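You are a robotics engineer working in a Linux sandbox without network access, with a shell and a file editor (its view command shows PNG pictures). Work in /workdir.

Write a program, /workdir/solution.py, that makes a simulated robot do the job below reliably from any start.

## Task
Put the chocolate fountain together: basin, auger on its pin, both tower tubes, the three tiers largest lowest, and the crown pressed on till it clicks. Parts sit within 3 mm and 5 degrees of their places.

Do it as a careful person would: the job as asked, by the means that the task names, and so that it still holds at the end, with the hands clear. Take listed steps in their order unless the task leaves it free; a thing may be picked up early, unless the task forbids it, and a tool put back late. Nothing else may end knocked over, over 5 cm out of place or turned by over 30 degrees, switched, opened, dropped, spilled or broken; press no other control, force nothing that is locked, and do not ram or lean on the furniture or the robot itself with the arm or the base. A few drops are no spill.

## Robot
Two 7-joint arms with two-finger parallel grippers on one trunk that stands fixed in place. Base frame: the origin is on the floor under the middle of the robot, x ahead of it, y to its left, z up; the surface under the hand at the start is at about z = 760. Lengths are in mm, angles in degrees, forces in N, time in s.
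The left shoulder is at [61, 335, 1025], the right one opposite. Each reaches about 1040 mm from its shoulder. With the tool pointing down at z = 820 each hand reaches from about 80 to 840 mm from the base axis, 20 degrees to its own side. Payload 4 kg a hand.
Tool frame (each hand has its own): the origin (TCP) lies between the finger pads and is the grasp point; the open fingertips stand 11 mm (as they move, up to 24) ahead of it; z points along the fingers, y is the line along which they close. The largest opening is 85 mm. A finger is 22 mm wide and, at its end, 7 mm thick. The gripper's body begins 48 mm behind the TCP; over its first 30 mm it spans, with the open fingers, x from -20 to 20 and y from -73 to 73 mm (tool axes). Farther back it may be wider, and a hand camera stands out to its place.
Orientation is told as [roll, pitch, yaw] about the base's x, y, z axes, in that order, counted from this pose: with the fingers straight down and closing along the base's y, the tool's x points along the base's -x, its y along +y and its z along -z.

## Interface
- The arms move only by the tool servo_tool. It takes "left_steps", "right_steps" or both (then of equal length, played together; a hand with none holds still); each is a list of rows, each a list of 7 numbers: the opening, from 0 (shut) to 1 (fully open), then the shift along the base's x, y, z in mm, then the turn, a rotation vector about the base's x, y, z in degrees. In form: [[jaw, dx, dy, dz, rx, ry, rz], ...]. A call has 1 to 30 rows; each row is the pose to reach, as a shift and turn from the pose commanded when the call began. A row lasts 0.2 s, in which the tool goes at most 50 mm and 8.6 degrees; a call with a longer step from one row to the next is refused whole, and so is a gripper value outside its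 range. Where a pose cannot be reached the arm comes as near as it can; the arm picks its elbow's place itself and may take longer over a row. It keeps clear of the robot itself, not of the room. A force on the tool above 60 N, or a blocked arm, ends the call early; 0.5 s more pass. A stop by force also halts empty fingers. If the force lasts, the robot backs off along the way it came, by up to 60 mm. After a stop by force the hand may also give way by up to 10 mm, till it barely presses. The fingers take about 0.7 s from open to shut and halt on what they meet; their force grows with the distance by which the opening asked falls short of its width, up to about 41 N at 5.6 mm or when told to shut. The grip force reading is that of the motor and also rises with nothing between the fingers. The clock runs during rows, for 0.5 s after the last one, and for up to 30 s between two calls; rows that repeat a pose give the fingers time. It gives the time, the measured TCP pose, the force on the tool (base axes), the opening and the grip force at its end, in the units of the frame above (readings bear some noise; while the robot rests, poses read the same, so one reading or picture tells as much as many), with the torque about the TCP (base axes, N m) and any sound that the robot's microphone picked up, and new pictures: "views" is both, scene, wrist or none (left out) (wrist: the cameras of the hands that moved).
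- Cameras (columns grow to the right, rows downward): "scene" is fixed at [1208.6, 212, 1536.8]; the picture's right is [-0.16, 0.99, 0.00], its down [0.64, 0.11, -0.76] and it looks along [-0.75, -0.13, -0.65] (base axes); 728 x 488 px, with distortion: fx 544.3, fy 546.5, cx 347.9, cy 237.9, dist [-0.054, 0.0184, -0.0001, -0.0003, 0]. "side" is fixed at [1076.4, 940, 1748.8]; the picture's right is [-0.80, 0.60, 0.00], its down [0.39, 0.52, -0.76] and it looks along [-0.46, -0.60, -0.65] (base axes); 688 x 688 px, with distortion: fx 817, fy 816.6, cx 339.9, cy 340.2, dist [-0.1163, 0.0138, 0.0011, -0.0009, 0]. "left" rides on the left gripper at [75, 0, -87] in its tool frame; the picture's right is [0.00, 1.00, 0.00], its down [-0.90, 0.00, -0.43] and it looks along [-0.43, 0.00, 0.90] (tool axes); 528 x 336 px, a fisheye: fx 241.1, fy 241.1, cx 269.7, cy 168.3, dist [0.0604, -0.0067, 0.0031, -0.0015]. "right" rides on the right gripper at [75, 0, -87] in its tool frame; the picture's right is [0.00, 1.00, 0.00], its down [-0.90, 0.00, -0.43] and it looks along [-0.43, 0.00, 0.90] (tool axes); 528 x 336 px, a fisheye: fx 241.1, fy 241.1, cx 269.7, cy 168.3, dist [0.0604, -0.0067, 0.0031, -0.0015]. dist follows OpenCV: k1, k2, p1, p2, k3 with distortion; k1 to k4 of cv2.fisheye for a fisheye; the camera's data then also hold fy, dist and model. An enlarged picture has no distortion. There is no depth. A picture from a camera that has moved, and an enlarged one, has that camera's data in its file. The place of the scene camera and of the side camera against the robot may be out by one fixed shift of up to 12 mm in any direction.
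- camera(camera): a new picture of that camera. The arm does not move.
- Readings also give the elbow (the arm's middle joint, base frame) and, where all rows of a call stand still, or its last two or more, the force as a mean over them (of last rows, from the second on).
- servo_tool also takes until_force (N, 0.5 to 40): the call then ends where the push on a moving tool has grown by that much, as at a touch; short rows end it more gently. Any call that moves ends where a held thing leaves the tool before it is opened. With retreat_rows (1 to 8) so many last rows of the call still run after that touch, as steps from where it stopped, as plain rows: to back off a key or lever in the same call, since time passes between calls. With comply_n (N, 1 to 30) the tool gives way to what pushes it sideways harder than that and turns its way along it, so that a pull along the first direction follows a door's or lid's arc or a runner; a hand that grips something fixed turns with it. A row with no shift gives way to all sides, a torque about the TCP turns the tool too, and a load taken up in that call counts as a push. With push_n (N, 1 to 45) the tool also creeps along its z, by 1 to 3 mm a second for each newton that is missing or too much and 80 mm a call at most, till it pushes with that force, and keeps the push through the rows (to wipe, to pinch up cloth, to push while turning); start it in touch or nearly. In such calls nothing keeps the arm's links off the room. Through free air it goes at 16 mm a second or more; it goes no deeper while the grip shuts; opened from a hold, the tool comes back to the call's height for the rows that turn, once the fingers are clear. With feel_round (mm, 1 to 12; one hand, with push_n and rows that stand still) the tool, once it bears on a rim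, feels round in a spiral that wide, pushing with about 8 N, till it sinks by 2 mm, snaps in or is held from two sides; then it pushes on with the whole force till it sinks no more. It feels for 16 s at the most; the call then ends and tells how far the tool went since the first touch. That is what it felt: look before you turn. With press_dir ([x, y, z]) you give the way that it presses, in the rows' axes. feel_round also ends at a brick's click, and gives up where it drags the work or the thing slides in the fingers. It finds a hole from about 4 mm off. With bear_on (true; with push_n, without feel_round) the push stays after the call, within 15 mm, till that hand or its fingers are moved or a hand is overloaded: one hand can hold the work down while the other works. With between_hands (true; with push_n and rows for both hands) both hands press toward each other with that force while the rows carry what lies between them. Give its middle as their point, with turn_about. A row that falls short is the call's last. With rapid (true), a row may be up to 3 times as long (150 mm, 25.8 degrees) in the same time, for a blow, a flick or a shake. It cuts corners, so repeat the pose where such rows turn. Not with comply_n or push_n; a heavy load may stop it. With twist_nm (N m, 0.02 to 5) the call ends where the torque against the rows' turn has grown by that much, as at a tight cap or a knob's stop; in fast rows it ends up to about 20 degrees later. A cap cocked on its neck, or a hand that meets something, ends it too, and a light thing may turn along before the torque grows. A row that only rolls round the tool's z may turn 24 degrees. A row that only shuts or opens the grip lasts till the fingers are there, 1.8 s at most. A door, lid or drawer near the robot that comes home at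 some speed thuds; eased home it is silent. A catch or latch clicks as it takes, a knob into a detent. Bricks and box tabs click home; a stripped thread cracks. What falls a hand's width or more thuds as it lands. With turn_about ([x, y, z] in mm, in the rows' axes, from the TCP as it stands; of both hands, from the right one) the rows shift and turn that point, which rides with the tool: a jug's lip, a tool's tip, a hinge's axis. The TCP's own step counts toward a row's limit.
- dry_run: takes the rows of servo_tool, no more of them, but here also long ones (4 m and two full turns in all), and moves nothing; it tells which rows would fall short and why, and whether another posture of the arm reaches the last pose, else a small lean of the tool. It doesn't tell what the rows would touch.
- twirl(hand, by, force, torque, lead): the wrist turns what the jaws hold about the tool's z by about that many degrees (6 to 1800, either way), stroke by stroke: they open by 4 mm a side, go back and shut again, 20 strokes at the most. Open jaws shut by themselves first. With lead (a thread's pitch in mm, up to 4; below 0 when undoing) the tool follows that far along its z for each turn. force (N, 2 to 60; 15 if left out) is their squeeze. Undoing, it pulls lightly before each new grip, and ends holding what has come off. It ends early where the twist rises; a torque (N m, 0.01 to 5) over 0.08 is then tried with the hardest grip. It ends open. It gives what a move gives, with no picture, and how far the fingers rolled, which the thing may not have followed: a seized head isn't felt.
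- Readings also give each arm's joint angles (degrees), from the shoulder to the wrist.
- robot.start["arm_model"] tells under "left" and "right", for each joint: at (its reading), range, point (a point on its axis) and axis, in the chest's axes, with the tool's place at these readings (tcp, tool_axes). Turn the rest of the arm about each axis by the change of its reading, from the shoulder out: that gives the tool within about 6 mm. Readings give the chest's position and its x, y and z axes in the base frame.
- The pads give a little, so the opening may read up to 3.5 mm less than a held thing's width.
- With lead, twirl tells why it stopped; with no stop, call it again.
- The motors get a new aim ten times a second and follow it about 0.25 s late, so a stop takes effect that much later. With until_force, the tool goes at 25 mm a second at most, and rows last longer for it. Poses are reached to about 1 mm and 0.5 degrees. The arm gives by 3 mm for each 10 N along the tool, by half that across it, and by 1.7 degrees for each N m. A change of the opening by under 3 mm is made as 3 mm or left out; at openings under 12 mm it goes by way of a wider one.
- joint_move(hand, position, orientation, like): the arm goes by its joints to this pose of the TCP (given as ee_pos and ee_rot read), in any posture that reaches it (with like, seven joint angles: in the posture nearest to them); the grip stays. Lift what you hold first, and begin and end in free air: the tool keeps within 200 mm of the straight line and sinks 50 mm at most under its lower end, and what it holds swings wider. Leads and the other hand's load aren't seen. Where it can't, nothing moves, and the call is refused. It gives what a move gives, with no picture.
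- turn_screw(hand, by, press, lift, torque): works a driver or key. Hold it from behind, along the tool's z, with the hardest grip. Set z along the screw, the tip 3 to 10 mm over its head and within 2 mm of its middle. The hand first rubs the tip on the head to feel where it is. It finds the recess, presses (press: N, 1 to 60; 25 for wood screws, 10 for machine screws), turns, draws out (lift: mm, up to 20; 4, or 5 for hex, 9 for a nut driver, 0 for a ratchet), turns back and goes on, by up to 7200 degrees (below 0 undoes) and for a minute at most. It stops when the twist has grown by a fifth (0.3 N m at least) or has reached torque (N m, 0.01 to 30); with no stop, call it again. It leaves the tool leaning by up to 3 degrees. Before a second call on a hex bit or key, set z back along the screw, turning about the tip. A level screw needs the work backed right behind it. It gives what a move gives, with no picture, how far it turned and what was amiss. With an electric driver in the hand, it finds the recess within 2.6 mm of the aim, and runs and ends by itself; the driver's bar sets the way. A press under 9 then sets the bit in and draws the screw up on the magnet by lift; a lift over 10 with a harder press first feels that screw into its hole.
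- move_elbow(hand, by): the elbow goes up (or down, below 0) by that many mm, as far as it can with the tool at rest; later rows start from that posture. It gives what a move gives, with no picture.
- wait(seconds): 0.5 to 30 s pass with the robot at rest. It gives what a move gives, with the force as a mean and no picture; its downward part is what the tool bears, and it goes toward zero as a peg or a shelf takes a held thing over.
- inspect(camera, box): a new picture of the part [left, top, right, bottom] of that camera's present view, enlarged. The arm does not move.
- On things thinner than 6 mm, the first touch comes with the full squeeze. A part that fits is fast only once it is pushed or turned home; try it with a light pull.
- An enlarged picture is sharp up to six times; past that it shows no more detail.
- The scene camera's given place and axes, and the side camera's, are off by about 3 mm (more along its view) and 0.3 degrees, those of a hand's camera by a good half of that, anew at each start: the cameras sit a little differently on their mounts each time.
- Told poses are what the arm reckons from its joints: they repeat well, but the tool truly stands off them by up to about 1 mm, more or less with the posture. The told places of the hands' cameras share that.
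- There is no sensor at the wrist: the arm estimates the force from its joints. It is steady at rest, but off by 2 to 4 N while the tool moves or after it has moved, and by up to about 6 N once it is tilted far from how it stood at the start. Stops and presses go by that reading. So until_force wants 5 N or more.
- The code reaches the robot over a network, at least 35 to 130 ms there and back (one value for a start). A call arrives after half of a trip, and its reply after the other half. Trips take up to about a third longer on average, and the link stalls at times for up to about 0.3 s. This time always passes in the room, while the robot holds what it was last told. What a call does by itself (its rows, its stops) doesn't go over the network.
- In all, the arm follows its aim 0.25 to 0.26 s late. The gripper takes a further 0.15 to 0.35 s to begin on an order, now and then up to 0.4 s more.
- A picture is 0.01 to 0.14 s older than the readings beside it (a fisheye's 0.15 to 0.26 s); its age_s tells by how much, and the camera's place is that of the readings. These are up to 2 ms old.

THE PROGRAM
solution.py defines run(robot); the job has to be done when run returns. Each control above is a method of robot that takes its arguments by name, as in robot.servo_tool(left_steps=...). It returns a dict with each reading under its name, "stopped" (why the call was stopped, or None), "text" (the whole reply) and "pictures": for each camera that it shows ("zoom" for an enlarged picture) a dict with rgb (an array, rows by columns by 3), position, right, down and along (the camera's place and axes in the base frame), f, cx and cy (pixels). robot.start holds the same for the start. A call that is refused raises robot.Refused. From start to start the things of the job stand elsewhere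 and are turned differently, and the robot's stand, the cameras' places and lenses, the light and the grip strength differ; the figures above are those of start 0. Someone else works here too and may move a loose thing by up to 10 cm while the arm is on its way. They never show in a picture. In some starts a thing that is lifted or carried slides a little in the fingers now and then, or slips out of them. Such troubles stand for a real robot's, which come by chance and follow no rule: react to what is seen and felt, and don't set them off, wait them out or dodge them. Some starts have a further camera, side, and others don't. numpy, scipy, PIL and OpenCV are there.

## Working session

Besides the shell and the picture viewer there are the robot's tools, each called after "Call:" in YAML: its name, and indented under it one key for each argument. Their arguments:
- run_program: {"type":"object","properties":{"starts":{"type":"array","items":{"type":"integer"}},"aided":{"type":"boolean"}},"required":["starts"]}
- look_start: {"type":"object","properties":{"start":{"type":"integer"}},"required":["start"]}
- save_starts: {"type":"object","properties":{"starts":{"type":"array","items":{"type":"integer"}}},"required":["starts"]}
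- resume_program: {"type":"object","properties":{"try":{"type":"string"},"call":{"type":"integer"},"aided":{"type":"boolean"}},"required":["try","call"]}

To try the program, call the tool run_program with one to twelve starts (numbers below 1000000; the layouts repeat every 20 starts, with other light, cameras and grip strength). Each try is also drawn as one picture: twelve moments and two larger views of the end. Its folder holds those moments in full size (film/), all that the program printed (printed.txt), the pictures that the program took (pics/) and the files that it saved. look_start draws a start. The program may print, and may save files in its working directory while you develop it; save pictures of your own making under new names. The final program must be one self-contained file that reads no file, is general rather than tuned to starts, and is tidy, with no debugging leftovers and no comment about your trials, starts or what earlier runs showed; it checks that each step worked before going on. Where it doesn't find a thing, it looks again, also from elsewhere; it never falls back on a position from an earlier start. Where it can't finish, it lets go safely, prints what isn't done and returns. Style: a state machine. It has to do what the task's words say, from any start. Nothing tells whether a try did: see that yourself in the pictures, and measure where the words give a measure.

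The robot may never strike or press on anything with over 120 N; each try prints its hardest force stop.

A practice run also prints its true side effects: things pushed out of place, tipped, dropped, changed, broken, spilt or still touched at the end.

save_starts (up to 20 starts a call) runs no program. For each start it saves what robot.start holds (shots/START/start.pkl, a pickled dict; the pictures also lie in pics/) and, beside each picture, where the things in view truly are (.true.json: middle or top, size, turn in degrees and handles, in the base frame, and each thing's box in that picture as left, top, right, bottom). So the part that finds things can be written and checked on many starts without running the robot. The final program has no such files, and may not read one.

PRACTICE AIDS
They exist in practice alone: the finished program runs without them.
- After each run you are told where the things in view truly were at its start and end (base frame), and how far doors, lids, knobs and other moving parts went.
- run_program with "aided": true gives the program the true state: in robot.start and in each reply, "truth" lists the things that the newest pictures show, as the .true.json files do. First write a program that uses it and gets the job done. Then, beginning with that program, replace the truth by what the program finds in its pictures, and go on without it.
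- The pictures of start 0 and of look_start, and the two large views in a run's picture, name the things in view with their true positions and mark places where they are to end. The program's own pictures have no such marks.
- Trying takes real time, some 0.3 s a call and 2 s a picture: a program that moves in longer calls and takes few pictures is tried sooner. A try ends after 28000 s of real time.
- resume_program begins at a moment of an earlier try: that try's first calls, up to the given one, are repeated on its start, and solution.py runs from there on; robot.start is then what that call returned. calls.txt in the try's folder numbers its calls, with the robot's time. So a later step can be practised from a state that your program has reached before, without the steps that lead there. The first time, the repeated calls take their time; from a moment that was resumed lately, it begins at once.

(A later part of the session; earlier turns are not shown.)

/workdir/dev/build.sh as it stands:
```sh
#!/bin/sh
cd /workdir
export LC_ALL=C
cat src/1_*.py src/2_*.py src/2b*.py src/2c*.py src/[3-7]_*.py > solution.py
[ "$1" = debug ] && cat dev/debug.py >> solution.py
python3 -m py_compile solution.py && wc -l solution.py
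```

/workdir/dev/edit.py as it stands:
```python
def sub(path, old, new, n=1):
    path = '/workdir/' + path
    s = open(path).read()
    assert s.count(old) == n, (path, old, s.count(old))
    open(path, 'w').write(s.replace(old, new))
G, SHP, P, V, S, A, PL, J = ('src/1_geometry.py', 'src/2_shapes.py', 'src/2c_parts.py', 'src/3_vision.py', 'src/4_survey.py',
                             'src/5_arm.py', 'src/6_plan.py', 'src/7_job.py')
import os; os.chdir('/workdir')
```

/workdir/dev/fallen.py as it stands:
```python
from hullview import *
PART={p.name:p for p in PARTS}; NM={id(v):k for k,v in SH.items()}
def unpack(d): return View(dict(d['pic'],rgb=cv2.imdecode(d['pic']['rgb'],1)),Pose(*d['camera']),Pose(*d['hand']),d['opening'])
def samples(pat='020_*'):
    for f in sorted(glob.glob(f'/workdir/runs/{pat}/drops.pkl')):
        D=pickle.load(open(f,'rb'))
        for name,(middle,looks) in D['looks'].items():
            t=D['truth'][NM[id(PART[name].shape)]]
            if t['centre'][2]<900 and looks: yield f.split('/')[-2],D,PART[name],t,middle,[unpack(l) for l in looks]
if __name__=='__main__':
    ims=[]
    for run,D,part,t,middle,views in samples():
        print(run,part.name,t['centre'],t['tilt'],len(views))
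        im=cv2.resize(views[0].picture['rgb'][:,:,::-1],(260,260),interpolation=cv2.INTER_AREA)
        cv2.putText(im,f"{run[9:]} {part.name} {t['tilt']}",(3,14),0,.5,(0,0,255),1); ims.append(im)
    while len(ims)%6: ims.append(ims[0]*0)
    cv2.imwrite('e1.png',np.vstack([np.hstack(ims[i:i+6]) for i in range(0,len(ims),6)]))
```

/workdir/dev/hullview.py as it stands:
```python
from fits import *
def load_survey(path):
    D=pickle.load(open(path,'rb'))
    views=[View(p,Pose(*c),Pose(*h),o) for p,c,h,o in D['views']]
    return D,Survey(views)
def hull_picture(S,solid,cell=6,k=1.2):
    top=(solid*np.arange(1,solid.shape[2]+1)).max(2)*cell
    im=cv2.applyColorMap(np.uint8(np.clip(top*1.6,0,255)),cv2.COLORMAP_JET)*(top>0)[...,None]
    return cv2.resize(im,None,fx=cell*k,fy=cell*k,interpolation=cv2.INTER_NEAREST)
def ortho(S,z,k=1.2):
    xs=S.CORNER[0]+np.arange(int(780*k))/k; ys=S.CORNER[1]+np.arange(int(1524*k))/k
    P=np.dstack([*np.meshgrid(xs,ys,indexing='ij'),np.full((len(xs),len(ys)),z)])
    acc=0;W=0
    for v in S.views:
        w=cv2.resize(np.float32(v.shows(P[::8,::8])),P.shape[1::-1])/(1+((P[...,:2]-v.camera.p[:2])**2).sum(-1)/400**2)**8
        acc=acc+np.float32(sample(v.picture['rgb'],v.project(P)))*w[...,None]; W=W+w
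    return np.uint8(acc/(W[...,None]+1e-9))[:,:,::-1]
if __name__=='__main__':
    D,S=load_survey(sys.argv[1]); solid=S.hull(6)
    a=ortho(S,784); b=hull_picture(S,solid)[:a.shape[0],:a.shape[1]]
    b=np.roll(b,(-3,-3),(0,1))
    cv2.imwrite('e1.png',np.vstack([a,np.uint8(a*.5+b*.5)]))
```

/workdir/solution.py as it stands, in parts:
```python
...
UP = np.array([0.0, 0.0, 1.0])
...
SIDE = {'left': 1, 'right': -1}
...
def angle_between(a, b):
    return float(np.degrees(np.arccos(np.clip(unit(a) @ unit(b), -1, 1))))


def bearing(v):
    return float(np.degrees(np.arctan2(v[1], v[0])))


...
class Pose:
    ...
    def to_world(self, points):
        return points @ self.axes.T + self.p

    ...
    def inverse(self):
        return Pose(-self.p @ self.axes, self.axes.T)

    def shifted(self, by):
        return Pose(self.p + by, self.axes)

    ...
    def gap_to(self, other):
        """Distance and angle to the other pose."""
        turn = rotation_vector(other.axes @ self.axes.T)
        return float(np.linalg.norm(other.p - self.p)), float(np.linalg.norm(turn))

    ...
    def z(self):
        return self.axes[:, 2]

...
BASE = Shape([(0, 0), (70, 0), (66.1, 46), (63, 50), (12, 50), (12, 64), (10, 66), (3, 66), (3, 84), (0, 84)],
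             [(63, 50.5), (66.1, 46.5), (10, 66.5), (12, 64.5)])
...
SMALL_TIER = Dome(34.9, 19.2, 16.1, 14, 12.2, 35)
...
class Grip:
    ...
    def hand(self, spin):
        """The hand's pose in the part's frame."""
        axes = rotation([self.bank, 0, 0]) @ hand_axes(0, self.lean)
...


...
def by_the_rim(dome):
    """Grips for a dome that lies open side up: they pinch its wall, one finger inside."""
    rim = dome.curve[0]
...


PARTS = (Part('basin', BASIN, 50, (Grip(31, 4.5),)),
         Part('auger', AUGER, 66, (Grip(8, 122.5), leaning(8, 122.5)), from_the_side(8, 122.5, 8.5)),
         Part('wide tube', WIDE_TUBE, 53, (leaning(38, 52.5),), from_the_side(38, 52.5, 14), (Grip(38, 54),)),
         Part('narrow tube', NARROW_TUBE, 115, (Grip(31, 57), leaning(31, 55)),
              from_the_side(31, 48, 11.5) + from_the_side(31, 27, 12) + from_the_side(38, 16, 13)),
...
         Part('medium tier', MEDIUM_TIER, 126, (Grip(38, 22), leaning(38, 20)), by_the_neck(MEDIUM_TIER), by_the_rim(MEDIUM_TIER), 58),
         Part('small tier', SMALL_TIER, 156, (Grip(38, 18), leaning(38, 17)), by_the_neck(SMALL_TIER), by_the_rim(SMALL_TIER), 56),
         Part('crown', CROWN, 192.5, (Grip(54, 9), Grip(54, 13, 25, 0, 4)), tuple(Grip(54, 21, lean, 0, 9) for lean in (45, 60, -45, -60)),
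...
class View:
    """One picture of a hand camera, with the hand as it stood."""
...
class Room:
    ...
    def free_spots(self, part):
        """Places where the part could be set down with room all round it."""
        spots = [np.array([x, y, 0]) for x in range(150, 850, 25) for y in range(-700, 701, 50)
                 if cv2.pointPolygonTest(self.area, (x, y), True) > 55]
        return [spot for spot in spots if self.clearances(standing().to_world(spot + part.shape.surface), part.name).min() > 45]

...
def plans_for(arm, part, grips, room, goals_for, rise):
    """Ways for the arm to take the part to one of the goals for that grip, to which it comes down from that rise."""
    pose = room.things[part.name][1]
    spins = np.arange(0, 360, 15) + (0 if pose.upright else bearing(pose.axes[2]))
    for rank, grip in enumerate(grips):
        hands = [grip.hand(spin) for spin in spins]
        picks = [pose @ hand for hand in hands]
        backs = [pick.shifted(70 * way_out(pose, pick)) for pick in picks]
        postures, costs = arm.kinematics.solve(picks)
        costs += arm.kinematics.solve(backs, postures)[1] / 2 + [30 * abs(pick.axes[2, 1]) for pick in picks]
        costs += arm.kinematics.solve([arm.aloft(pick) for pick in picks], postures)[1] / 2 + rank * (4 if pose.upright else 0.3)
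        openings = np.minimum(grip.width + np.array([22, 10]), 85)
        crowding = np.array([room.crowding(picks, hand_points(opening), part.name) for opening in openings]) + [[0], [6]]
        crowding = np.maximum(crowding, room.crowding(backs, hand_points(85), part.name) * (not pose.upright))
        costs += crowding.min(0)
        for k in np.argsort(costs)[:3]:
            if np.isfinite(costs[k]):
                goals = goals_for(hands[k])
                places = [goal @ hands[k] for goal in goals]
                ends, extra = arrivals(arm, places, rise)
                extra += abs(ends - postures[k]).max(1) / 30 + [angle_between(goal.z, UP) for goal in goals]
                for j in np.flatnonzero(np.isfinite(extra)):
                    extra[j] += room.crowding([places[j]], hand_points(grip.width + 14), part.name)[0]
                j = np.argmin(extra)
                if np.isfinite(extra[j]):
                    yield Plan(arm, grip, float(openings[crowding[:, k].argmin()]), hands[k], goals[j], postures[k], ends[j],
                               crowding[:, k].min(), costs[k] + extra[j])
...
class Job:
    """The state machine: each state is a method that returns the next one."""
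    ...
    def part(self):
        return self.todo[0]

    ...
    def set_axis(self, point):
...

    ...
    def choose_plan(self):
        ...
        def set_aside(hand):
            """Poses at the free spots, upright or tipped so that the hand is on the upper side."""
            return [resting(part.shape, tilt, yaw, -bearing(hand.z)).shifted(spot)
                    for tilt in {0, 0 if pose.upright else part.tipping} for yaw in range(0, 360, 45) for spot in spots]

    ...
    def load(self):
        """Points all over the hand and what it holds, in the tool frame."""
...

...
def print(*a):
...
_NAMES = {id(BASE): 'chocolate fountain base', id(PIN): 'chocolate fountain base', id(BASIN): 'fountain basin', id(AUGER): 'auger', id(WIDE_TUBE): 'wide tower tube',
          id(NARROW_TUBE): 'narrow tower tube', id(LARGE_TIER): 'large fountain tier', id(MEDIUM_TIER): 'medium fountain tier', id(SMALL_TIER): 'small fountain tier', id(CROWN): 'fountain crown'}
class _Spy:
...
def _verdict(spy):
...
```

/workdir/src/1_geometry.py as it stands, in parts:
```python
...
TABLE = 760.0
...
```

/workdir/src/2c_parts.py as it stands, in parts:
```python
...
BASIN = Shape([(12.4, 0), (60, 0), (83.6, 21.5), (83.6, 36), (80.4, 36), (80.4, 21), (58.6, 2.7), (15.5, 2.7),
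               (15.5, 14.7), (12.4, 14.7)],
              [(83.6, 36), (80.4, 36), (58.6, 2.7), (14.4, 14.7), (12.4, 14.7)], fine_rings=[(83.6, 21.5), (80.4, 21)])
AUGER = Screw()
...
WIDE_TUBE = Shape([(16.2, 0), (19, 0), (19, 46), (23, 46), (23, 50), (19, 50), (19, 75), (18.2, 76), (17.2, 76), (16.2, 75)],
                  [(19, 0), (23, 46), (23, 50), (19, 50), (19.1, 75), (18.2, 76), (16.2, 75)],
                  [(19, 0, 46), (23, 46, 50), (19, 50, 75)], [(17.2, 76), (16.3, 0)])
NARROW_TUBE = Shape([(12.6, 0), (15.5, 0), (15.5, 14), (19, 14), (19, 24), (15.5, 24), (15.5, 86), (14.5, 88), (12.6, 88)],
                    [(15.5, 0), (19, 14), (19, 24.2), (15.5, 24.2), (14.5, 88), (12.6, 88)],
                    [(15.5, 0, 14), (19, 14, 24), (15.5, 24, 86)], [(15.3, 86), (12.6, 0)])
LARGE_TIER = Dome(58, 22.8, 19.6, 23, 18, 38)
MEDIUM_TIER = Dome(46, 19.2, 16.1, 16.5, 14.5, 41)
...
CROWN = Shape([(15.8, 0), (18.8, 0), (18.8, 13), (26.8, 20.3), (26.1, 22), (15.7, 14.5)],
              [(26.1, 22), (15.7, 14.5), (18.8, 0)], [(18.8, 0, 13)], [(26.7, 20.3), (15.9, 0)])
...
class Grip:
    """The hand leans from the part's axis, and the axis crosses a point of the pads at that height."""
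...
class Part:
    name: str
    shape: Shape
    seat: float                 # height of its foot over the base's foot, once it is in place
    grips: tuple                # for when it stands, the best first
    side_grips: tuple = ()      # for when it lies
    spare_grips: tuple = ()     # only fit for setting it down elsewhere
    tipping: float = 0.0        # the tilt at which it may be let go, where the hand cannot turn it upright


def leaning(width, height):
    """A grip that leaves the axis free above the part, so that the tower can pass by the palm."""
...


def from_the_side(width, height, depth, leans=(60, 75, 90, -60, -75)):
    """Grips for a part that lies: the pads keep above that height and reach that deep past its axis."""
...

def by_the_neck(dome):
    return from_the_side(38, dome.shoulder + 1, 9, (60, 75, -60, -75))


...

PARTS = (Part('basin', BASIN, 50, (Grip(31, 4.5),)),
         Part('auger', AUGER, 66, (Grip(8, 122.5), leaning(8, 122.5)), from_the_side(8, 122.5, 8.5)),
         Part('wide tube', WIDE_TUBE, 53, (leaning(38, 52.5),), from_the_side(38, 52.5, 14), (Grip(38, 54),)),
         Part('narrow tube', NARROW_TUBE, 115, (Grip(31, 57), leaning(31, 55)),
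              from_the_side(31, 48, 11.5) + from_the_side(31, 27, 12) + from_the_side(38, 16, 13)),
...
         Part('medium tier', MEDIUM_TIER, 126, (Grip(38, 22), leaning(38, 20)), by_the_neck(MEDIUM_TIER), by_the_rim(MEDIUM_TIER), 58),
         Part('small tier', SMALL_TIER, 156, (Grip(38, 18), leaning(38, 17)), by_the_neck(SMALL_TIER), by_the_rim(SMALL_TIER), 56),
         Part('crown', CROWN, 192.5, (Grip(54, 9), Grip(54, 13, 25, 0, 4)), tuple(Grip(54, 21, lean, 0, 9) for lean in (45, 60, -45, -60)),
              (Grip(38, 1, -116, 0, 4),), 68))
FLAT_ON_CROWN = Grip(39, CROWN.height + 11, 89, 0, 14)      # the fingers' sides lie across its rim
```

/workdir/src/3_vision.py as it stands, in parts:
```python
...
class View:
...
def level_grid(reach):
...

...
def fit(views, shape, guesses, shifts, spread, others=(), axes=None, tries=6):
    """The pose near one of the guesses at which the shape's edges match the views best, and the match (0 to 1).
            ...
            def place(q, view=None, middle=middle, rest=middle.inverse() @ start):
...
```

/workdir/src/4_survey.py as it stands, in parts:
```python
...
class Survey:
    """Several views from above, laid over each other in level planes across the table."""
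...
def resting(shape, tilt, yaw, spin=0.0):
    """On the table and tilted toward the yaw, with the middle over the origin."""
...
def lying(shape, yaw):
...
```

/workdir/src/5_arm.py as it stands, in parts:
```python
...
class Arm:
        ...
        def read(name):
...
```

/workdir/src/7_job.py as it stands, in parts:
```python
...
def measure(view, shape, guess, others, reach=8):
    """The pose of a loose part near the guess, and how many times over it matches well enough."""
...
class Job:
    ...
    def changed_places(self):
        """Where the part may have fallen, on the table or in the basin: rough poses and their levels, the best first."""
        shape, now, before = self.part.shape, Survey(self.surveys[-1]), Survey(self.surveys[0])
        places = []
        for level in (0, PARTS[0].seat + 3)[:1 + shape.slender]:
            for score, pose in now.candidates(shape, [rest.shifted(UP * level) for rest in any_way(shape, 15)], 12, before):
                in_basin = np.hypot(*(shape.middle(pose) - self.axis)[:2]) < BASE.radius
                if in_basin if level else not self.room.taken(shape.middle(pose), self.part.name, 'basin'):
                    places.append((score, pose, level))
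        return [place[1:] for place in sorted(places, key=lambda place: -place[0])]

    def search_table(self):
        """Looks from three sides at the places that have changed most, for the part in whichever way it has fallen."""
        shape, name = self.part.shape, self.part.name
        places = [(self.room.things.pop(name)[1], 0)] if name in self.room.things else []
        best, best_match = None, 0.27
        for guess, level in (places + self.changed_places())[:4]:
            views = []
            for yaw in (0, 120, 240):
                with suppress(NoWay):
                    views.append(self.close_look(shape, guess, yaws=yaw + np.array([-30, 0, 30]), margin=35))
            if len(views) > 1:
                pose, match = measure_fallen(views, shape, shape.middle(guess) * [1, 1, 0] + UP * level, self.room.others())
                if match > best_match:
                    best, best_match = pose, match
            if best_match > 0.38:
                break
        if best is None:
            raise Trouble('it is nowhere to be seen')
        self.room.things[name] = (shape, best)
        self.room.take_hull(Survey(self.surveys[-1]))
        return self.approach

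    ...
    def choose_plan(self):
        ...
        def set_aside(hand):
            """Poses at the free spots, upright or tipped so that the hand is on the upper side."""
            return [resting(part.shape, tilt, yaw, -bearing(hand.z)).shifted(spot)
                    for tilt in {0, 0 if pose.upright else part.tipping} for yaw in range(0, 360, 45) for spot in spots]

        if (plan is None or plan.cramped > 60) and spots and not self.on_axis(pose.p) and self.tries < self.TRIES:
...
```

```bash
cd /workdir; cat > dev/e31.py <<'E'
from edit import *
sub(J,"-bearing(hand.z)).shifted(spot)","-bearing(hand.z)).shifted(spot + 4 * UP)")
sub(P,"by_the_rim(SMALL_TIER), 56)","by_the_rim(SMALL_TIER), 57)")
sub(PL,"part.name).min() > 45]","part.name).min() > 35]")
sub(PL,"[angle_between(goal.z, UP) for goal in goals]","[angle_between(goal.z, UP) + goal.gap_to(pose)[0] / 40 for goal in goals]")
E
python dev/e31.py; cat > dev/resume.py <<'E'


# ---- practice: go on from an earlier try
def run(robot):
    import glob, json
    C = json.load(open('/workdir/dev/resume.json'))
    class R:
        def __getattr__(s, n): return getattr(robot, n)
    r = R(); r.start = dict(_pickle.load(open('/workdir/shots/7/start.pkl', 'rb')))
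    r.start.update({k: v for k, v in robot.wait(seconds=0.5).items() if k != 'pictures'})
    r.start['pictures'] = {side: robot.camera(camera=side)['pictures'][side] for side in SIDE}
    spy = _Spy(r); _JOB.append(spy); job = Job(spy)
    D = _pickle.load(open(sorted(glob.glob(f"/workdir/runs/{C['try']}/survey*.pkl"), key=lambda f: int(f.split('survey')[-1][:-4]))[0], 'rb'))
    views = [View(p, Pose(*c), Pose(*h), o) for p, c, h, o in D['views']]
    job.surveys = [views]
    for arm, view in zip(job.arms.values(), (views[0], views[-1])): arm.mount = view.hand.inverse() @ view.camera
    shapes = {_NAMES[id(s)]: s for s in [BASE] + [p.shape for p in PARTS]}
    job.room.area = cv2.convexHull(np.float32(np.vstack([Pose(p, a).to_world(shapes[n].surface)[:, :2] for n, p, a in D['things'].values()])))
    job.todo = list(PARTS[C['built']:]); job.set_axis(D['things']['base'][1]); job.pin = Pose(job.axis); job.tries = 1
    if C.get('order'):
        built = list(PARTS[:C['built']]); Job.built = property(lambda s: built)
        job.todo = [p for n in C['order'] for p in PARTS if p.name == n] + [p for p in job.todo if p.name not in C['order'] and p.name not in C.get('lost', [])]
        approach, next_part = Job.approach, Job.next_part
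        def a(s):
            if s.part.name not in C['order']: return None
            if s.part in PARTS[len(built) + 1:] and s.part.name in s.room.things and s.room.things[s.part.name][1].z[2] > 0.99:
                _b.print(s.part.name, 'is upright'); s.todo.append(s.todo.pop(0)); C['order'].remove(s.todo[-1].name); s.tries = 1; return s.approach
            return approach(s)
        def n(s): built.append(s.part); r = next_part(s); s.tries = 1; return r
        Job.approach, Job.next_part = a, n
    Job.TRIES = C.get('tries', 5)
    try: job.run()
    finally:
        _verdict(spy); _pickle.dump(_FITS, open('fits.pkl', 'wb'))
        print('calls', spy.n, 'cpu', round(_time.process_time()), 'MB', __import__('resource').getrusage(0).ru_maxrss // 1024)
E
cat > dev/rs.sh <<'E'
cd /workdir; sh dev/build.sh debug; cat dev/resume.py >> solution.py; echo "$1" > dev/resume.json
E
for d in runs/020_start*; do echo $d $(grep BUILD $d/log.txt) $(tail -1 $d/calls.txt | cut -c1-30); grep -- '->' $d/printed.txt | sed 's/\[.*->//' | tr '\n' ';' | tr -s ' '; echo; done; grep -n "recover\|left the tool" runs/019_start78/log.txt | cut -c1-150;  grep -n "recover\|survey\|^auger" runs/019_start90/log.txt | cut -c1-150; sed -n '1,3p' runs/019_start78/calls.txt | cut -c1-200
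```

```text
runs/020_start1 BUILD 1 390 871.6 s inspect
DROP auger [ -26. -229. 16.] 95;DROP wide tube [ -8. -125. 22.] 85;DROP narrow tube [ -31. -414. 18.] 93;DROP large tier [-17. 186. 19.] 0;DROP medium tier [-225. -165. -740.] 0;DROP small tier [ -70. -279. 17.] 0;DROP crown [-553. -668. -749.] 180;crown [-553. -668. -749.] 180;small tier [ -70. -279. 17.] 0;medium tier [-225. -165. -740.] 0;large tier [-17. 186. 19.] 0;narrow tube [ -31. -414. 17.] 93;wide tube [ -87. 37. -738.] 85;auger [ -59. -214. 11.] 90;
runs/020_start12 BUILD 1 414 908.8 s inspect
DROP auger [ -8. -184. 14.] 93;DROP wide tube [ 114. -267. 27.] 102;DROP narrow tube [ 101. -326. 18.] 93;DROP large tier [ 17. 234. 19.] 0;DROP medium tier [-539. -815. -733.] 123;DROP small tier [ -73. -263. 17.] 0;DROP crown [ -95. -176. 11.] 180;crown [ -95. -176. 11.] 180;small tier [ -73. -263. 17.] 0;medium tier [-539. -815. -733.] 123;large tier [ 17. 234. 19.] 0;narrow tube [ 101. -326. 18.] 93;wide tube [ 114. -267. 27.] 102;auger [ 2. -196. 11.] 90;
runs/020_start15 BUILD 5 231 463.5 s servo_tool

runs/020_start16 BUILD 3 423 873.1 s inspect
DROP narrow tube [ 26. -167. 18.] 93;DROP large tier [-16. 329. 19.] 0;DROP medium tier [ -72. -329. 37.] 23;DROP small tier [ -67. -301. 17.] 0;DROP crown [ -23. -217. 11.] 0;crown [ -23. -217. 11.] 0;small tier [ -67. -301. 17.] 0;medium tier [ -72. -329. 37.] 23;large tier [-16. 329. 19.] 0;narrow tube [ 26. -167. 18.] 93;
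runs/020_start17 BUILD 1 378 848.2 s inspect
DROP auger [ -15. -289. 17.] 83;DROP wide tube [-396. -319. -692.] 85;DROP narrow tube [ 253. -546. -742.] 93;DROP large tier [-33. 395. 19.] 0;DROP medium tier [ -75. -150. 20.] 0;DROP small tier [-116. -335. 17.] 0;DROP crown [ 2. -244. 11.] 0;crown [ 2. -244. 11.] 0;small tier [-116. -335. 17.] 0;medium tier [ -75. -150. 20.] 0;large tier [-33. 395. 19.] 0;narrow tube [ 253. -546. -742.] 93;wide tube [-396. -319. -692.] 85;auger [ -40. -326. 11.] 90;
runs/020_start2 BUILD 3 421 879.0 s inspect
DROP narrow tube [ -83. -145. -742.] 93;DROP large tier [ 37. 314. 19.] 180;DROP medium tier [ -62. -163. 20.] 0;DROP small tier [ -66. -313. 17.] 0;DROP crown [ 29. -362. 169.] 39;crown [ 29. -362. 169.] 39;small tier [ -66. -313. 17.] 0;medium tier [ -62. -163. 20.] 0;large tier [ 37. 314. 19.] 180;narrow tube [ -83. -145. -742.] 93;
runs/020_start3 BUILD 1 392 866.8 s inspect
DROP auger [ -24. -189. 16.] 96;DROP wide tube [ 260. -371. 22.] 85;DROP narrow tube [ 165. -370. 18.] 93;DROP large tier [ -5. 215. 19.] 0;DROP medium tier [ -47. -136. 20.] 0;DROP small tier [ -56. -274. 17.] 0;DROP crown [124. -35. 11.] 0;crown [124. -35. 11.] 0;small tier [ -56. -274. 17.] 0;medium tier [ -49. -136. 20.] 0;large tier [ -5. 215. 19.] 0;narrow tube [ 165. -370. 18.] 93;wide tube [ 269. -360. 22.] 85;auger [ -22. -195. 16.] 96;
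runs/020_start5 BUILD 5 428 826.2 s camera
DROP medium tier [ 556. -347. -733.] 123;DROP small tier [ -38. -317. 17.] 0;DROP crown [ -52. -373. 11.] 0;crown [ -52. -373. 11.] 0;small tier [ -38. -317. 17.] 0;medium tier [ 556. -347. -733.] 123;
runs/020_start8 BUILD 5 442 899.0 s inspect
DROP medium tier [-387. -419. -740.] 0;DROP small tier [ -47. -272. 17.] 0;DROP crown [-223. -306. -9.] 180;crown [-223. -306. -9.] 180;small tier [ -46. -270. 17.] 0;medium tier [-387. -419. -740.] 0;
runs/020_start9 BUILD 1 435 944.3 s inspect
DROP auger [-31. -92. 11.] 90;DROP wide tube [ 49. -96. 23.] 85;DROP narrow tube [ 61. -124. 28.] 91;DROP large tier [ -1. 259. 19.] 180;DROP medium tier [ -27. -133. 27.] 123;DROP small tier [ -63. -219. 17.] 0;DROP crown [ -65. -501. 11.] 0;crown [ -65. -501. 11.] 0;small tier [ -63. -219. 17.] 0;medium tier [ -27. -133. 27.] 123;large tier [ -1. 259. 19.] 180;narrow tube [ 63. -121. 27.] 90;wide tube [ 47. -86. 22.] 85;auger [-54. -75. 11.] 90;
41:   #227 servo_tool [451.9, -275.9, 878.8] F [-1.2, -1.6, -2.1] w 0.0 ['stopped in row 3 (right hand): the held thing left the tool']
42:wide tube: stopped in row 3 (right hand): the held thing left the tool; the commanded pose is now the measured one
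43:recover wide tube t=452.1 #227
59:   #325 servo_tool [456.4, -277.2, 968.9] F [-1.4, -2.3, -2.0] w 22.5 ['heard: thud', 'stopped in row 4 (right hand): the held thing left the tool'
60:wide tube: stopped in row 4 (right hand): the held thing left the tool; the commanded pose is now the measured one
61:recover wide tube t=664.0 #325
120:   #573 servo_tool [330.1, -62.5, 1012.2] F [0.4, -2.7, -0.6] w 0.0 ['heard: thud', 'stopped in row 5 (right hand): the held thing left the tool']
121:small tier: stopped in row 5 (right hand): the held thing left the tool; the commanded pose is now the measured one
122:recover small tier t=1118.9 #573
129:recover small tier t=1294.5 #649
136:recover small tier t=1426.3 #716
143:recover small tier t=1559.6 #783
150:recover small tier t=1725.3 #855
1:survey basin t=0.0 #0
22:recover basin t=304.7 #143
23:survey basin t=310.4 #147
77:auger: it stops 13 mm short of its seat
78:recover auger t=711.7 #330
80:survey auger t=724.2 #340
97:auger: the fingers met something on their way down to it
98:recover auger t=944.6 #426
99:survey auger t=946.9 #427
110:auger: it is nowhere to be seen
111:recover auger t=1128.1 #507
112:survey auger t=1128.1 #507
128:auger: the fingers met something on their way down to it
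129:recover auger t=1338.0 #598
130:survey auger t=1340.1 #599
146:auger: the fingers met something on their way down to it
147:recover auger t=1556.0 #688
1 16.3 s joint_move
2 17.2 s servo_tool
3 21.5 s joint_move
```

```bash
cd /workdir; sh dev/rs.sh '{"try":"020_start12","built":1,"order":["auger","wide tube","narrow tube","crown"],"lost":["medium tier"],"tries":5}'
```

```text
1712 solution.py
```

Call:
resume_program:
  try: "020_start12"
  call: 414
  aided: true

```text
start 12: the program ran to its end; ended at 2398 s after 465 calls; force stops 0; side effects: cf middle on the floor; picture: runs/022_start12/film.png
truly, at the start (base frame, mm): fountain basin middle [476.0, 295.0, 778.0], turned -4.0 degrees; auger middle [578.0, -73.0, 842.0], turned -94.0 degrees; wide tower tube middle [574.0, -133.0, 810.0], turned -94.0 degrees; large fountain tier middle [548.0, 499.0, 779.0], turned 28.0 degrees; narrow tower tube middle [518.0, -270.0, 804.0], turned 138.0 degrees; medium fountain tier middle [476.0, -72.0, 780.0], turned -90.0 degrees; small fountain tier middle [438.0, -184.0, 777.0], turned -70.0 degrees; fountain crown middle [416.0, -367.0, 771.0], turned -83.0 degrees; chocolate fountain base middle [505.0, 70.0, 802.0], turned -90.0 degrees; spray bottle trigger middle [728.0, -358.0, 985.0], turned to -0.0 degrees (shut 0.0, open 20.0); turntable plate middle [762.0, 220.0, 871.0], turned to -0.0 degrees (shut 0.0, open 360.0); drying stand middle [574.0, -133.0, 773.0], turned -94.0 degrees; brown tape roll middle [695.0, -20.0, 772.0], turned 110.0 degrees; cake turntable middle [762.0, 220.0, 807.0], turned 90.0 degrees; spray bottle middle [710.0, -390.0, 895.0], turned -120.0 degrees
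truly, at the end (base frame, mm): fountain basin middle [505.0, 70.0, 828.0], turned -47.0 degrees; auger middle [507.0, -126.0, 771.0], turned -26.0 degrees; wide tower tube middle [619.0, -197.0, 787.0], turned 73.0 degrees; large fountain tier middle [522.0, 304.0, 779.0], turned 21.0 degrees; narrow tower tube middle [606.0, -256.0, 778.0], turned 91.0 degrees; medium fountain tier middle [-34.0, -745.0, 27.0], turned -11.0 degrees; small fountain tier middle [428.0, -195.0, 777.0], turned -71.0 degrees; fountain crown middle [410.0, -106.0, 771.0], turned -143.0 degrees
truly, parts that move: spray bottle trigger turns from 0 (shut) to 20 (open) degrees: -0 at the start, -0 to -0 on the way, -0 at the end; turntable plate turns from 0 (shut) to 360 (open) degrees: -0 at the start, -0 to -0 on the way, -0 at the end
auger: the fingers met something on their way down to it
auger: the fingers met something on their way down to it
auger: the fingers met something on their way down to it
auger: the fingers met something on their way down to it
Not done: auger, wide tube, narrow tube, crown, large tier, small tier
calls 462 cpu 1107 MB 459
```

```bash
cd /workdir; cut -c1-230 runs/022_start12/log.txt | grep -v "measure_fallen\|measure " | head -60; grep measure_fallen runs/022_start12/log.txt | head -12 | cut -c1-200
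```

```text
survey auger t=0.0 #0
   find_base fountain ba m=0.89 mid=[504.91  69.73 827.65] tilt=0.0 moved=[ 0.91 -0.27 -0.35] err=[-0.09 -0.27 -0.35] ttilt=0
approach auger t=1212.1 #106
   plan right (8, 135, 75, 0, 6, 0, 0) 30.0  [   1.   36.  -13.  117.  -13.   19. -115.] [ 53.  38.  -4. 135. -29. -70.   6.] 180 190
   still_there auger m=0.54 mid=[ 505.61 -126.98  771.66] tilt=89.7 moved=[-0.69  0.03  0.12] err=[-1.39 -0.98  0.66] ttilt=90 dyaw=-0.1
   still_there auger m=0.60 mid=[ 505.88 -127.65  771.92] tilt=89.7 moved=[ 0.27 -0.68  0.25] err=[-1.12 -1.65  0.92] ttilt=90 dyaw=-0.1
   #116 servo_tool [475.4, -192.1, 797.1] F [0.3, 2.4, 0.5] w 30.1 ['stopped in row 5 (right hand): touch']
auger: the fingers met something on their way down to it
recover auger t=1260.3 #116
survey auger t=1263.2 #117
   find_base fountain ba m=0.89 mid=[504.73  69.71 828.43] tilt=0.0 moved=[ 0.73 -0.29  0.43] err=[-0.27 -0.29  0.43] ttilt=0
approach auger t=1637.1 #229
   plan right (8, 135, -75, 0, 6, 0, 0) 30.0  [-10.  39. -29. 116.  20.  20.  34.] [ -7.  57. -30.  86. -58.  65. -49.] 330 338
   still_there auger m=0.52 mid=[ 506.2  -127.9   771.86] tilt=89.5 moved=[-0.35 -0.33 -0.02] err=[-0.8  -1.9   0.86] ttilt=90 dyaw=-0.1
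   still_there auger m=0.49 mid=[ 506.04 -127.12  771.69] tilt=89.5 moved=[-0.16  0.78 -0.17] err=[-0.96 -1.12  0.69] ttilt=90 dyaw=-0.2
   #239 servo_tool [475.2, -189.7, 796.4] F [2.9, 3.3, -0.8] w 29.4 ['stopped in row 5 (right hand): touch']
auger: the fingers met something on their way down to it
recover auger t=1681.2 #239
survey auger t=1683.3 #240
   find_base fountain ba m=0.90 mid=[505.19  69.67 827.74] tilt=0.0 moved=[ 1.19 -0.33 -0.26] err=[ 0.19 -0.33 -0.26] ttilt=0
approach auger t=1944.2 #332
   plan right (8, 135, -75, 0, 6, 0, 0) 30.0  [-10.  40. -29. 116.  20.  20.  34.] [ -3.  62. -29.  70. -48.  78. -57.] 330 338
   still_there auger m=0.56 mid=[ 506.41 -127.39  771.72] tilt=89.7 moved=[-0.28 -0.22  0.22] err=[-0.59 -1.39  0.72] ttilt=90 dyaw=-0.0
   still_there auger m=0.52 mid=[ 506.19 -126.54  771.66] tilt=89.7 moved=[-0.22  0.85 -0.06] err=[-0.81 -0.54  0.66] ttilt=90 dyaw=-0.1
   #342 servo_tool [475.5, -191.0, 796.5] F [1.3, 2.2, 1.1] w 30.4 ['stopped in row 5 (right hand): touch']
auger: the fingers met something on their way down to it
recover auger t=1988.7 #342
survey auger t=1990.9 #343
   find_base fountain ba m=0.89 mid=[505.03  69.59 827.97] tilt=0.0 moved=[ 1.03 -0.41 -0.03] err=[ 0.03 -0.41 -0.03] ttilt=0
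approach auger t=2339.2 #448
   plan right (8, 135, 75, 0, 6, 0, 0) 30.0  [   1.   36.  -13.  117.  -13.   19. -115.] [ 58.  38.   1. 134. -32. -68.   4.] 330 340
   still_there auger m=0.54 mid=[ 505.78 -126.73  771.39] tilt=89.7 moved=[-0.55  0.43 -0.13] err=[-1.22 -0.73  0.39] ttilt=90 dyaw=-0.1
   still_there auger m=0.56 mid=[ 506.04 -127.25  771.69] tilt=89.7 moved=[ 0.26 -0.53  0.3 ] err=[-0.96 -1.25  0.69] ttilt=90 dyaw=-0.1
   #458 servo_tool [475.7, -190.1, 796.1] F [1.6, 2.9, 0.0] w 30.1 ['stopped in row 5 (right hand): touch']
auger: the fingers met something on their way down to it
recover auger t=2387.4 #458
finish auger t=2389.8 #459
Not done: auger, wide tube, narrow tube, crown, large tier, small tier
VERDICT ['auger [   2. -196. -125.] 90', 'wide tube [ 114. -267.  -64.] 102', 'narrow tube [ 101. -326. -141.] 93', 'large tier [ 17. 234. -87.] 0', 'medium tier [-539.  -815.  -879.5] 123', 'small tier [ -77.  -265.  -156.5] 0', 
calls 462 cpu 1107 MB 459
   measure_fallen auger m=0.49 mid=[ 507.4  -127.17  770.82] tilt=87.6 moved=[  0.73  -0.63 -29.2 ] err=[ 0.4  -1.17 -0.18] ttilt=90 dyaw=-2.4
   measure_fallen auger m=0.49 mid=[ 506.29 -127.    772.73] tilt=89.6 moved=[-1.11  0.18  1.9 ] err=[-0.71 -1.    1.73] ttilt=90 dyaw=-0.1
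   measure_fallen auger m=0.62 mid=[ 504.83 -124.37  766.49] tilt=89.8 moved=[ -1.84   2.17 -33.54] err=[-2.17  1.63 -4.51] ttilt=90 dyaw=-0.8
   measure_fallen auger m=0.40 mid=[ 507.01 -125.44  772.62] tilt=89.8 moved=[ 2.19 -1.07  6.14] err=[0.01 0.56 1.62] ttilt=90 dyaw=-0.4
   measure_fallen auger m=0.56 mid=[ 508.35 -126.19  778.94] tilt=92.0 moved=[  1.68   0.35 -21.08] err=[ 1.35 -0.19  7.94] ttilt=90 dyaw=0.2
   measure_fallen auger m=0.50 mid=[ 506.3  -127.01  772.7 ] tilt=89.7 moved=[-2.04 -0.81 -6.24] err=[-0.7  -1.01  1.7 ] ttilt=90 dyaw=-0.1
   measure_fallen auger m=0.50 mid=[ 508.29 -126.67  770.64] tilt=87.7 moved=[  2.76   0.03 -29.38] err=[ 1.29 -0.67 -0.36] ttilt=90 dyaw=-2.3
   measure_fallen auger m=0.36 mid=[ 506.56 -127.57  772.5 ] tilt=89.5 moved=[-1.74 -0.9   1.86] err=[-0.44 -1.57  1.5 ] ttilt=90 dyaw=-0.3
   measure_fallen auger m=0.62 mid=[ 504.59 -124.72  766.63] tilt=89.7 moved=[ -0.95   1.97 -33.39] err=[-2.41  1.28 -4.37] ttilt=90 dyaw=-1.2
   measure_fallen auger m=0.31 mid=[ 504.88 -125.28  767.98] tilt=90.2 moved=[ 0.29 -0.56  1.35] err=[-2.12  0.72 -3.02] ttilt=90 dyaw=0.5
   measure_fallen auger m=0.58 mid=[ 505.58 -127.34  766.59] tilt=90.1 moved=[  0.04  -0.65 -33.43] err=[-1.42 -1.34 -4.41] ttilt=90 dyaw=0.5
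   measure_fallen auger m=0.30 mid=[ 506.82 -126.32  773.87] tilt=89.9 moved=[1.24 1.02 7.28] err=[-0.18 -0.32  2.87] ttilt=90 dyaw=-0.1
```

```bash
cd /workdir; grep "measure " runs/022_start12/log.txt | head -14 | cut -c1-150; cat > dev/t30.py <<'E'
from fallen import *
for run,D,part,t,middle,views in samples():
    tower=[(BASE,Pose(D['axis'])),(BASIN,Pose(D['axis']+UP*50))]; c=np.array(t['centre']); out=[]
    for v in views[:2]:
        if part.shape.slender:
            pose,m=max((measure(v,part.shape,lying(part.shape,y).shifted(c*[1,1,0]),tower) for y in ([t['yaw']] if 0 else range(0,180,15))),key=lambda r:r[1]) if part.shape is not AUGER else measure(v,part.shape,lying(part.shape,bearing(max((fit([v],AUGER,[lying(AUGER,y).shifted(c*[1,1,0])],level_grid(4),[1.5,1.5,.5,.5,.5,3],tower,np.eye(3),2) for y in range(0,360,6)),key=lambda r:r[1])[0].z)).shifted(c*[1,1,0]),tower)
            out.append(f'{m*.26:.2f} e={np.linalg.norm(part.shape.middle(pose)-c):.1f}')
        else:
            pose,m=measure(v,part.shape,Pose([*c[:2],TABLE]),tower); out.append(f'{m*.45:.2f}')
    print(run[9:],part.name,t['tilt'],t['foot_top_z'][0],out,flush=True)
E
cd dev; python t30.py
```

```text
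   measure fountain cr m=0.29 mid=[519.75 299.97 771.09] tilt=0.0
   measure large fount m=0.72 mid=[522.34 303.25 778.88] tilt=0.0 err=[ 0.34 -0.75 -0.12] ttilt=0
   measure small fount m=0.72 mid=[ 431.29 -192.86  777.73] tilt=0.0 err=[-0.71  0.14  0.73] ttilt=0
   measure narrow towe m=0.47 mid=[ 605.08 -256.    777.78] tilt=93.4 err=[-0.92  0.   -0.22] ttilt=93
   measure fountain cr m=0.28 mid=[ 409.48 -112.83  770.8 ] tilt=0.0 err=[-0.52 -6.83 -0.2 ] ttilt=180
   measure auger m=0.49 mid=[ 506.67 -126.54  771.73] tilt=89.5 err=[-0.33 -0.54  0.73] ttilt=90 dyaw=-0.4
   measure wide tower  m=0.33 mid=[ 618.45 -196.05  782.31] tilt=84.6 err=[-0.55  0.95 -4.69] ttilt=102
   measure fountain cr m=0.28 mid=[519.67 299.78 771.05] tilt=0.0
   measure large fount m=0.73 mid=[522.12 303.07 778.99] tilt=0.0 err=[ 0.12 -0.93 -0.01] ttilt=0
   measure small fount m=0.72 mid=[ 428.21 -194.28  777.77] tilt=0.0 err=[-0.79  0.72  0.77] ttilt=0
   measure narrow towe m=0.46 mid=[ 604.85 -255.95  777.76] tilt=93.4 err=[-1.15  0.05 -0.24] ttilt=93
   measure fountain cr m=0.28 mid=[ 409.79 -112.69  770.87] tilt=0.0 err=[-0.21 -6.69 -0.13] ttilt=180
   measure fountain cr m=0.27 mid=[725.79 482.35 771.07] tilt=0.0
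   measure wide tower  m=0.34 mid=[ 618.34 -195.76  782.29] tilt=84.6 err=[-0.66  1.24 -4.71] ttilt=102
1 narrow tube 93 752.0 ['0.38 e=0.8', '0.40 e=1.1']
1 auger 90 757.0 ['0.48 e=0.4', '0.53 e=0.5']
12 crown 180 760.0 ['0.26', '0.24']
12 narrow tube 93 751.0 ['0.38 e=0.8', '0.34 e=1.0']
12 wide tube 102 747.0 ['0.20 e=5.0', '0.27 e=6.0']
12 auger 90 756.0 ['0.45 e=1.0', '0.50 e=2.1']
16 medium tier 23 755.0 ['0.23', '0.25']
16 narrow tube 93 750.0 ['0.37 e=1.1', '0.42 e=1.0']
17 auger 90 756.0 ['0.60 e=1.0', '0.51 e=0.8']
2 large tier 180 760.0 ['0.30', '0.20']
3 narrow tube 93 749.0 ['0.32 e=1.1', '0.40 e=0.3']
3 wide tube 85 747.0 ['0.48 e=0.9']
3 auger 96 753.0 ['0.46 e=5.9', '0.42 e=5.1']
8 crown 180 740.0 ['0.23', '0.19']
9 medium tier 123 732.0 ['0.21', '0.14']
9 large tier 180 760.0 ['0.18', '0.17']
9 narrow tube 90 764.0 ['0.33 e=11.2', '0.33 e=10.5']
9 wide tube 85 746.0 ['0.52 e=0.7', '0.42 e=0.5']
9 auger 90 757.0 ['0.44 e=0.8', '0.50 e=1.2']
```

```bash
cd /workdir; cat > dev/e32.py <<'E'
from edit import *
sub(P,'''def by_the_neck(dome):''','''def across(width, depth, *heights):
    """Grips that come square onto a part that lies, at these heights."""
    return tuple(Grip(width, height, 90, 0, depth) for height in heights)


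def by_the_neck(dome):''')
s=open(P).read(); i=s.index("PARTS = (Part("); j=s.index("FLAT_ON_CROWN =")
open(P,'w').write(s[:i]+'''PARTS = (Part('basin', BASIN, 50, (Grip(31, 4.5),)),
         Part('auger', AUGER, 66, (Grip(8, 122.5), leaning(8, 122.5)), from_the_side(8, 122.5, 8.5),
              across(18.5, 6.5, 11) + across(22, 8, 45, 75, 105), 90),
         Part('wide tube', WIDE_TUBE, 53, (leaning(38, 52.5),), from_the_side(38, 52.5, 14),
              (Grip(38, 54), *across(38, 14, 8, 30)), 85),
         Part('narrow tube', NARROW_TUBE, 115, (Grip(31, 57), leaning(31, 55)),
              from_the_side(31, 48, 11.5) + from_the_side(31, 27, 12) + from_the_side(38, 16, 13), across(31, 11.5, 80), 93),
         Part('large tier', LARGE_TIER, 87, (leaning(46, 22),), (), (Grip(46, 24), *by_the_rim(LARGE_TIER)), 60),
         Part('medium tier', MEDIUM_TIER, 126, (Grip(38, 22), leaning(38, 20)), by_the_neck(MEDIUM_TIER),
              by_the_rim(MEDIUM_TIER), 58),
         Part('small tier', SMALL_TIER, 156, (Grip(38, 18), leaning(38, 17)), by_the_neck(SMALL_TIER),
              by_the_rim(SMALL_TIER), 57),
         Part('crown', CROWN, 192.5, (Grip(54, 9), Grip(54, 13, 25, 0, 4)),
              tuple(Grip(54, 21, lean, 0, 9) for lean in (45, 60, -45, -60)), (Grip(38, 1, -116, 0, 4),), 68))
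'''+s[j:])
sub(P,"# the tilt at which it may be let go, where the hand cannot turn it upright","# the tilt at which to set it down after a fall; a dome rights itself from there")
sub(J,'''            """Poses at the free spots, upright or tipped so that the hand is on the upper side."""
            return [resting(part.shape, tilt, yaw, -bearing(hand.z)).shifted(spot + 4 * UP)
                    for tilt in {0, 0 if pose.upright else part.tipping} for yaw in range(0, 360, 45) for spot in spots]
''','''            """Poses at the free spots, with the hand on the upper side."""
            return [resting(part.shape, 0 if pose.upright else part.tipping, yaw, -bearing(hand.z)).shifted(spot + 4 * UP)
                    for yaw in range(0, 360, 45) for spot in spots]
''')
sub(PL,"[angle_between(goal.z, UP) + goal.gap_to(pose)[0] / 40 for goal in goals]","[np.linalg.norm(goal.p - pose.p) / 40 for goal in goals]")
sub(J,'''        """Where the part may have fallen, on the table or in the basin: rough poses and their levels, the best first."""
        shape, now, before = self.part.shape, Survey(self.surveys[-1]), Survey(self.surveys[0])
''','''        """Where the part may have fallen, on the table or in the basin: rough poses and their levels, the best first."""
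        if self.part.name in self.room.things:
            yield self.room.things.pop(self.part.name)[1], 0
        shape, now, before = self.part.shape, Survey(self.surveys[-1]), Survey(self.surveys[0])
''')
sub(J,'''        return [place[1:] for place in sorted(places, key=lambda place: -place[0])]
''','''        yield from (place[1:] for place in sorted(places, key=lambda place: -place[0])[:4])
''')
sub(J,'''        shape, name = self.part.shape, self.part.name
        places = [(self.room.things.pop(name)[1], 0)] if name in self.room.things else []
        best, best_match = None, 0.27
        for guess, level in (places + self.changed_places())[:4]:
''','''        shape, best, best_match = self.part.shape, None, 0.27
        for guess, level in self.changed_places():
''')
sub(J,"self.room.things[name] = (shape, best)","self.room.things[self.part.name] = (shape, best)")
E
python dev/e32.py; cd dev; sed -i 's/for idx,tilt in (.*)\*2:/for idx,tilt in ((4,180),(5,180),(6,180),(6,180),(7,180),(1,90),(1,90),(1,90),(2,85),(2,85),(3,93)):/' t29.py; (python t29.py 2 > /tmp/a & python t29.py 3 > /tmp/b; wait); cat /tmp/a /tmp/b | sort -k2,4; sh rs.sh '{"try":"020_start12","built":1,"order":["auger","wide tube","narrow tube","crown"],"lost":["medium tier"],"tries":4}'
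```

```text
0 auger 90 [ -10. -371.] 12 right 8/90 cramped 8 cost 33 3 s
10 auger 90 [  92. -317.] 19 right 8/-75 cramped 2 cost 14 3 s
12 auger 90 [ -45. -337.] 16 right 8/60 cramped 0 cost 12 3 s
6 auger 90 [ 129. -383.] 12 right 8/-75 cramped 25 cost 40 3 s
7 auger 90 [ 132. -403.] 13 right 8/60 cramped 17 cost 36 3 s
9 auger 90 [ 125. -376.] 19 right 8/75 cramped 1 cost 17 3 s
18 crown 180 [ -24. -422.] 15 right 38/-116 cramped 0 cost 20 ASIDE [ -30. -180.   21.] t68 [-73.  69. -37. 108.  -8.  60. 141.] [-32.  55. -37. 140. -96.  18.  14.] 7 s
4 crown 180 [ -68. -332.] 12 right 38/-116 cramped 0 cost 18 ASIDE [-15. 180.  21.] t68 [-50.  71. -35.  90.  -8.  75. 140.] [ 59.  62. -29.  84.  89.  69.  46.] 6 s
16 large tier 180 [ 32. 210.] 9 left 3/180 cramped 0 cost 24 ASIDE [ 20. 196.  54.] t60 [-65.  61. -59. 120.  36.  16. 140.] [-48.  72. -31.  83. -38.  79.  50.] 4 s
16 large tier 180 [-71. 233.] 9 left 3/180 cramped 0 cost 26 ASIDE [ -5. 246.  54.] t60 [ 30.  42. -24. 130.  75.  57. -81.] [-53.  72. -29.  81. -34.  85.  50.] 4 s
1 medium tier 180 [ -66. -161.] 12 right 3/180 cramped 0 cost 37 ASIDE [-47. 180.  43.] t58 [ 40.  55. -36. 105.  68.  82. 103.] [ 70.  69. -22.  85. 102.  90. -59.] 8 s
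5 medium tier 180 [ -51. -302.] 17 right 3/180 cramped 0 cost 32 ASIDE [ -55. -187.   43.] t58 [ 40.  47. -25. 123.  57.  68. -90.] [-53.  67. -30. 124. -45.  50.  75.] 8 s
13 narrow tube 93 [  47. -366.] 8 right 31/90 cramped 4 cost 37 9 s
3 narrow tube 93 [  41. -286.] 17 right 31/-60 cramped 0 cost 20 6 s
1 small tier 180 [ 104. -358.] 12 right 3/180 cramped 0 cost 47 ASIDE [-40. 320.  33.] t57 [-48.  53. -31. 104. -40.  28.  29.] [ 62.  69.  -9.  98. 157.  71. -77.] 6 s
17 small tier 180 [ -51. -329.] 19 right 3/180 cramped 0 cost 27 ASIDE [ -55. -335.   33.] t57 [-40.  49. -30. 117. -27.  39.  46.] [ -46.   70.  -18.  110.  -47.   69. -103.] 7 s
7 small tier 180 [ -29. -318.] 11 right 3/180 cramped 0 cost 43 ASIDE [-15. 220.  33.] t57 [ 26.  51. -35. 115.  66.  74.  98.] [ 63.  68.  -9. 108. 157.  80. -81.] 7 s
9 small tier 180 [ -30. -346.] 14 right 3/180 cramped 0 cost 40 ASIDE [  5. 180.  33.] t57 [ 17.  45. -22. 123.  67.  62. -80.] [ 69.  72. -20.  93. -74. -95. -70.] 7 s
15 wide tube 85 [ -26. -399.] 6 right 38/75 cramped 2 cost 22 4 s
17 wide tube 85 [  3. -92.] 11 right 38/-75 cramped 84 cost 103 11 s
6 wide tube 85 [  67. -384.] 7 right 38/-60 cramped 0 cost 26 2 s
8 wide tube 85 [-114. -392.] 10 right 38/60 cramped 29 cost 48 4 s
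1721 solution.py
```

Call:
resume_program:
  try: "020_start12"
  call: 414
  aided: true

```text
start 12: the program ran to its end; ended at 1526 s after 254 calls; force stops 0; side effects: cf middle on the floor; picture: runs/023_start12/film.png
truly, at the start (base frame, mm): fountain basin middle [476.0, 295.0, 778.0], turned -4.0 degrees; auger middle [578.0, -73.0, 842.0], turned -94.0 degrees; wide tower tube middle [574.0, -133.0, 810.0], turned -94.0 degrees; large fountain tier middle [548.0, 499.0, 779.0], turned 28.0 degrees; narrow tower tube middle [518.0, -270.0, 804.0], turned 138.0 degrees; medium fountain tier middle [476.0, -72.0, 780.0], turned -90.0 degrees; small fountain tier middle [438.0, -184.0, 777.0], turned -70.0 degrees; fountain crown middle [416.0, -367.0, 771.0], turned -83.0 degrees; chocolate fountain base middle [505.0, 70.0, 802.0], turned -90.0 degrees; spray bottle trigger middle [728.0, -358.0, 985.0], turned to -0.0 degrees (shut 0.0, open 20.0); turntable plate middle [762.0, 220.0, 871.0], turned to -0.0 degrees (shut 0.0, open 360.0); drying stand middle [574.0, -133.0, 773.0], turned -94.0 degrees; brown tape roll middle [695.0, -20.0, 772.0], turned 110.0 degrees; cake turntable middle [762.0, 220.0, 807.0], turned 90.0 degrees; spray bottle middle [710.0, -390.0, 895.0], turned -120.0 degrees
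truly, at the end (base frame, mm): fountain basin middle [452.0, 6.0, 815.0], turned -35.0 degrees; auger middle [425.0, -77.0, 771.0], turned 57.0 degrees; wide tower tube middle [619.0, -197.0, 787.0], turned 73.0 degrees; large fountain tier middle [522.0, 304.0, 779.0], turned 21.0 degrees; narrow tower tube middle [606.0, -256.0, 778.0], turned 91.0 degrees; medium fountain tier middle [-34.0, -745.0, 27.0], turned -11.0 degrees; small fountain tier middle [432.0, -193.0, 777.0], turned -71.0 degrees; fountain crown middle [407.0, -108.0, 771.0], turned -141.0 degrees
truly, parts that move: spray bottle trigger turns from 0 (shut) to 20 (open) degrees: -0 at the start, -0 to -0 on the way, -0 at the end; turntable plate turns from 0 (shut) to 360 (open) degrees: -0 at the start, -0 to -0 on the way, -0 at the end
auger: the base is nowhere to be seen
auger: the base is nowhere to be seen
Not done: auger, wide tube, narrow tube, crown, large tier, small tier
calls 251 cpu 183 MB 336
```

```bash
cd /workdir; d=$(ls -d runs/0*_start12 | tail -1); echo $d; cut -c1-210 $d/log.txt | grep -v "measure_fallen\|measure \|find_base" | head -90
```

```text
runs/023_start12
survey auger t=0.0 #0
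approach auger t=1200.9 #108
   plan right (22, 105, 90, 0, 8, 0, 0) 32.0 ASIDE [450.   20.  775.5] [  18.   41.   -5.  102.    6.   38. -143.] [  22.   41.  -15.  102.   16.   39. -136.] 71 77
   still_there auger m=0.57 mid=[ 505.9  -126.83  771.69] tilt=89.6 moved=[-0.52  0.68  0.18] err=[-1.1  -0.83  0.69] ttilt=90 dyaw=-0.1
   still_there auger m=0.58 mid=[ 506.1  -127.47  772.03] tilt=89.6 moved=[ 0.2  -0.65  0.34] err=[-0.9  -1.47  1.03] ttilt=90 dyaw=-0.1
   still_there auger m=0.58 mid=[ 506.07 -127.91  772.08] tilt=89.6 moved=[-0.03 -0.44  0.05] err=[-0.93 -1.91  1.08] ttilt=90 dyaw=-0.1
   #130 servo_tool [449.4, -84.6, 790.9] F [0.3, 0.9, 0.2] w 22.4 ['stopped in row 6 (right hand): touch']
survey auger t=1268.8 #133
auger: the base is nowhere to be seen
recover auger t=1392.8 #191
survey auger t=1392.8 #191
auger: the base is nowhere to be seen
recover auger t=1517.1 #248
finish auger t=1517.1 #248
Not done: auger, wide tube, narrow tube, crown, large tier, small tier
VERDICT ['basin [-53. -64. -13.] 43', 'auger [ -80. -147. -125.] 90', 'wide tube [ 114. -267.  -64.] 102', 'narrow tube [ 101. -326. -141.] 93', 'large tier [ 17. 234. -87.] 0', 'medium tier [-539.  -815.  -879
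calls 251 cpu 183 MB 336
```

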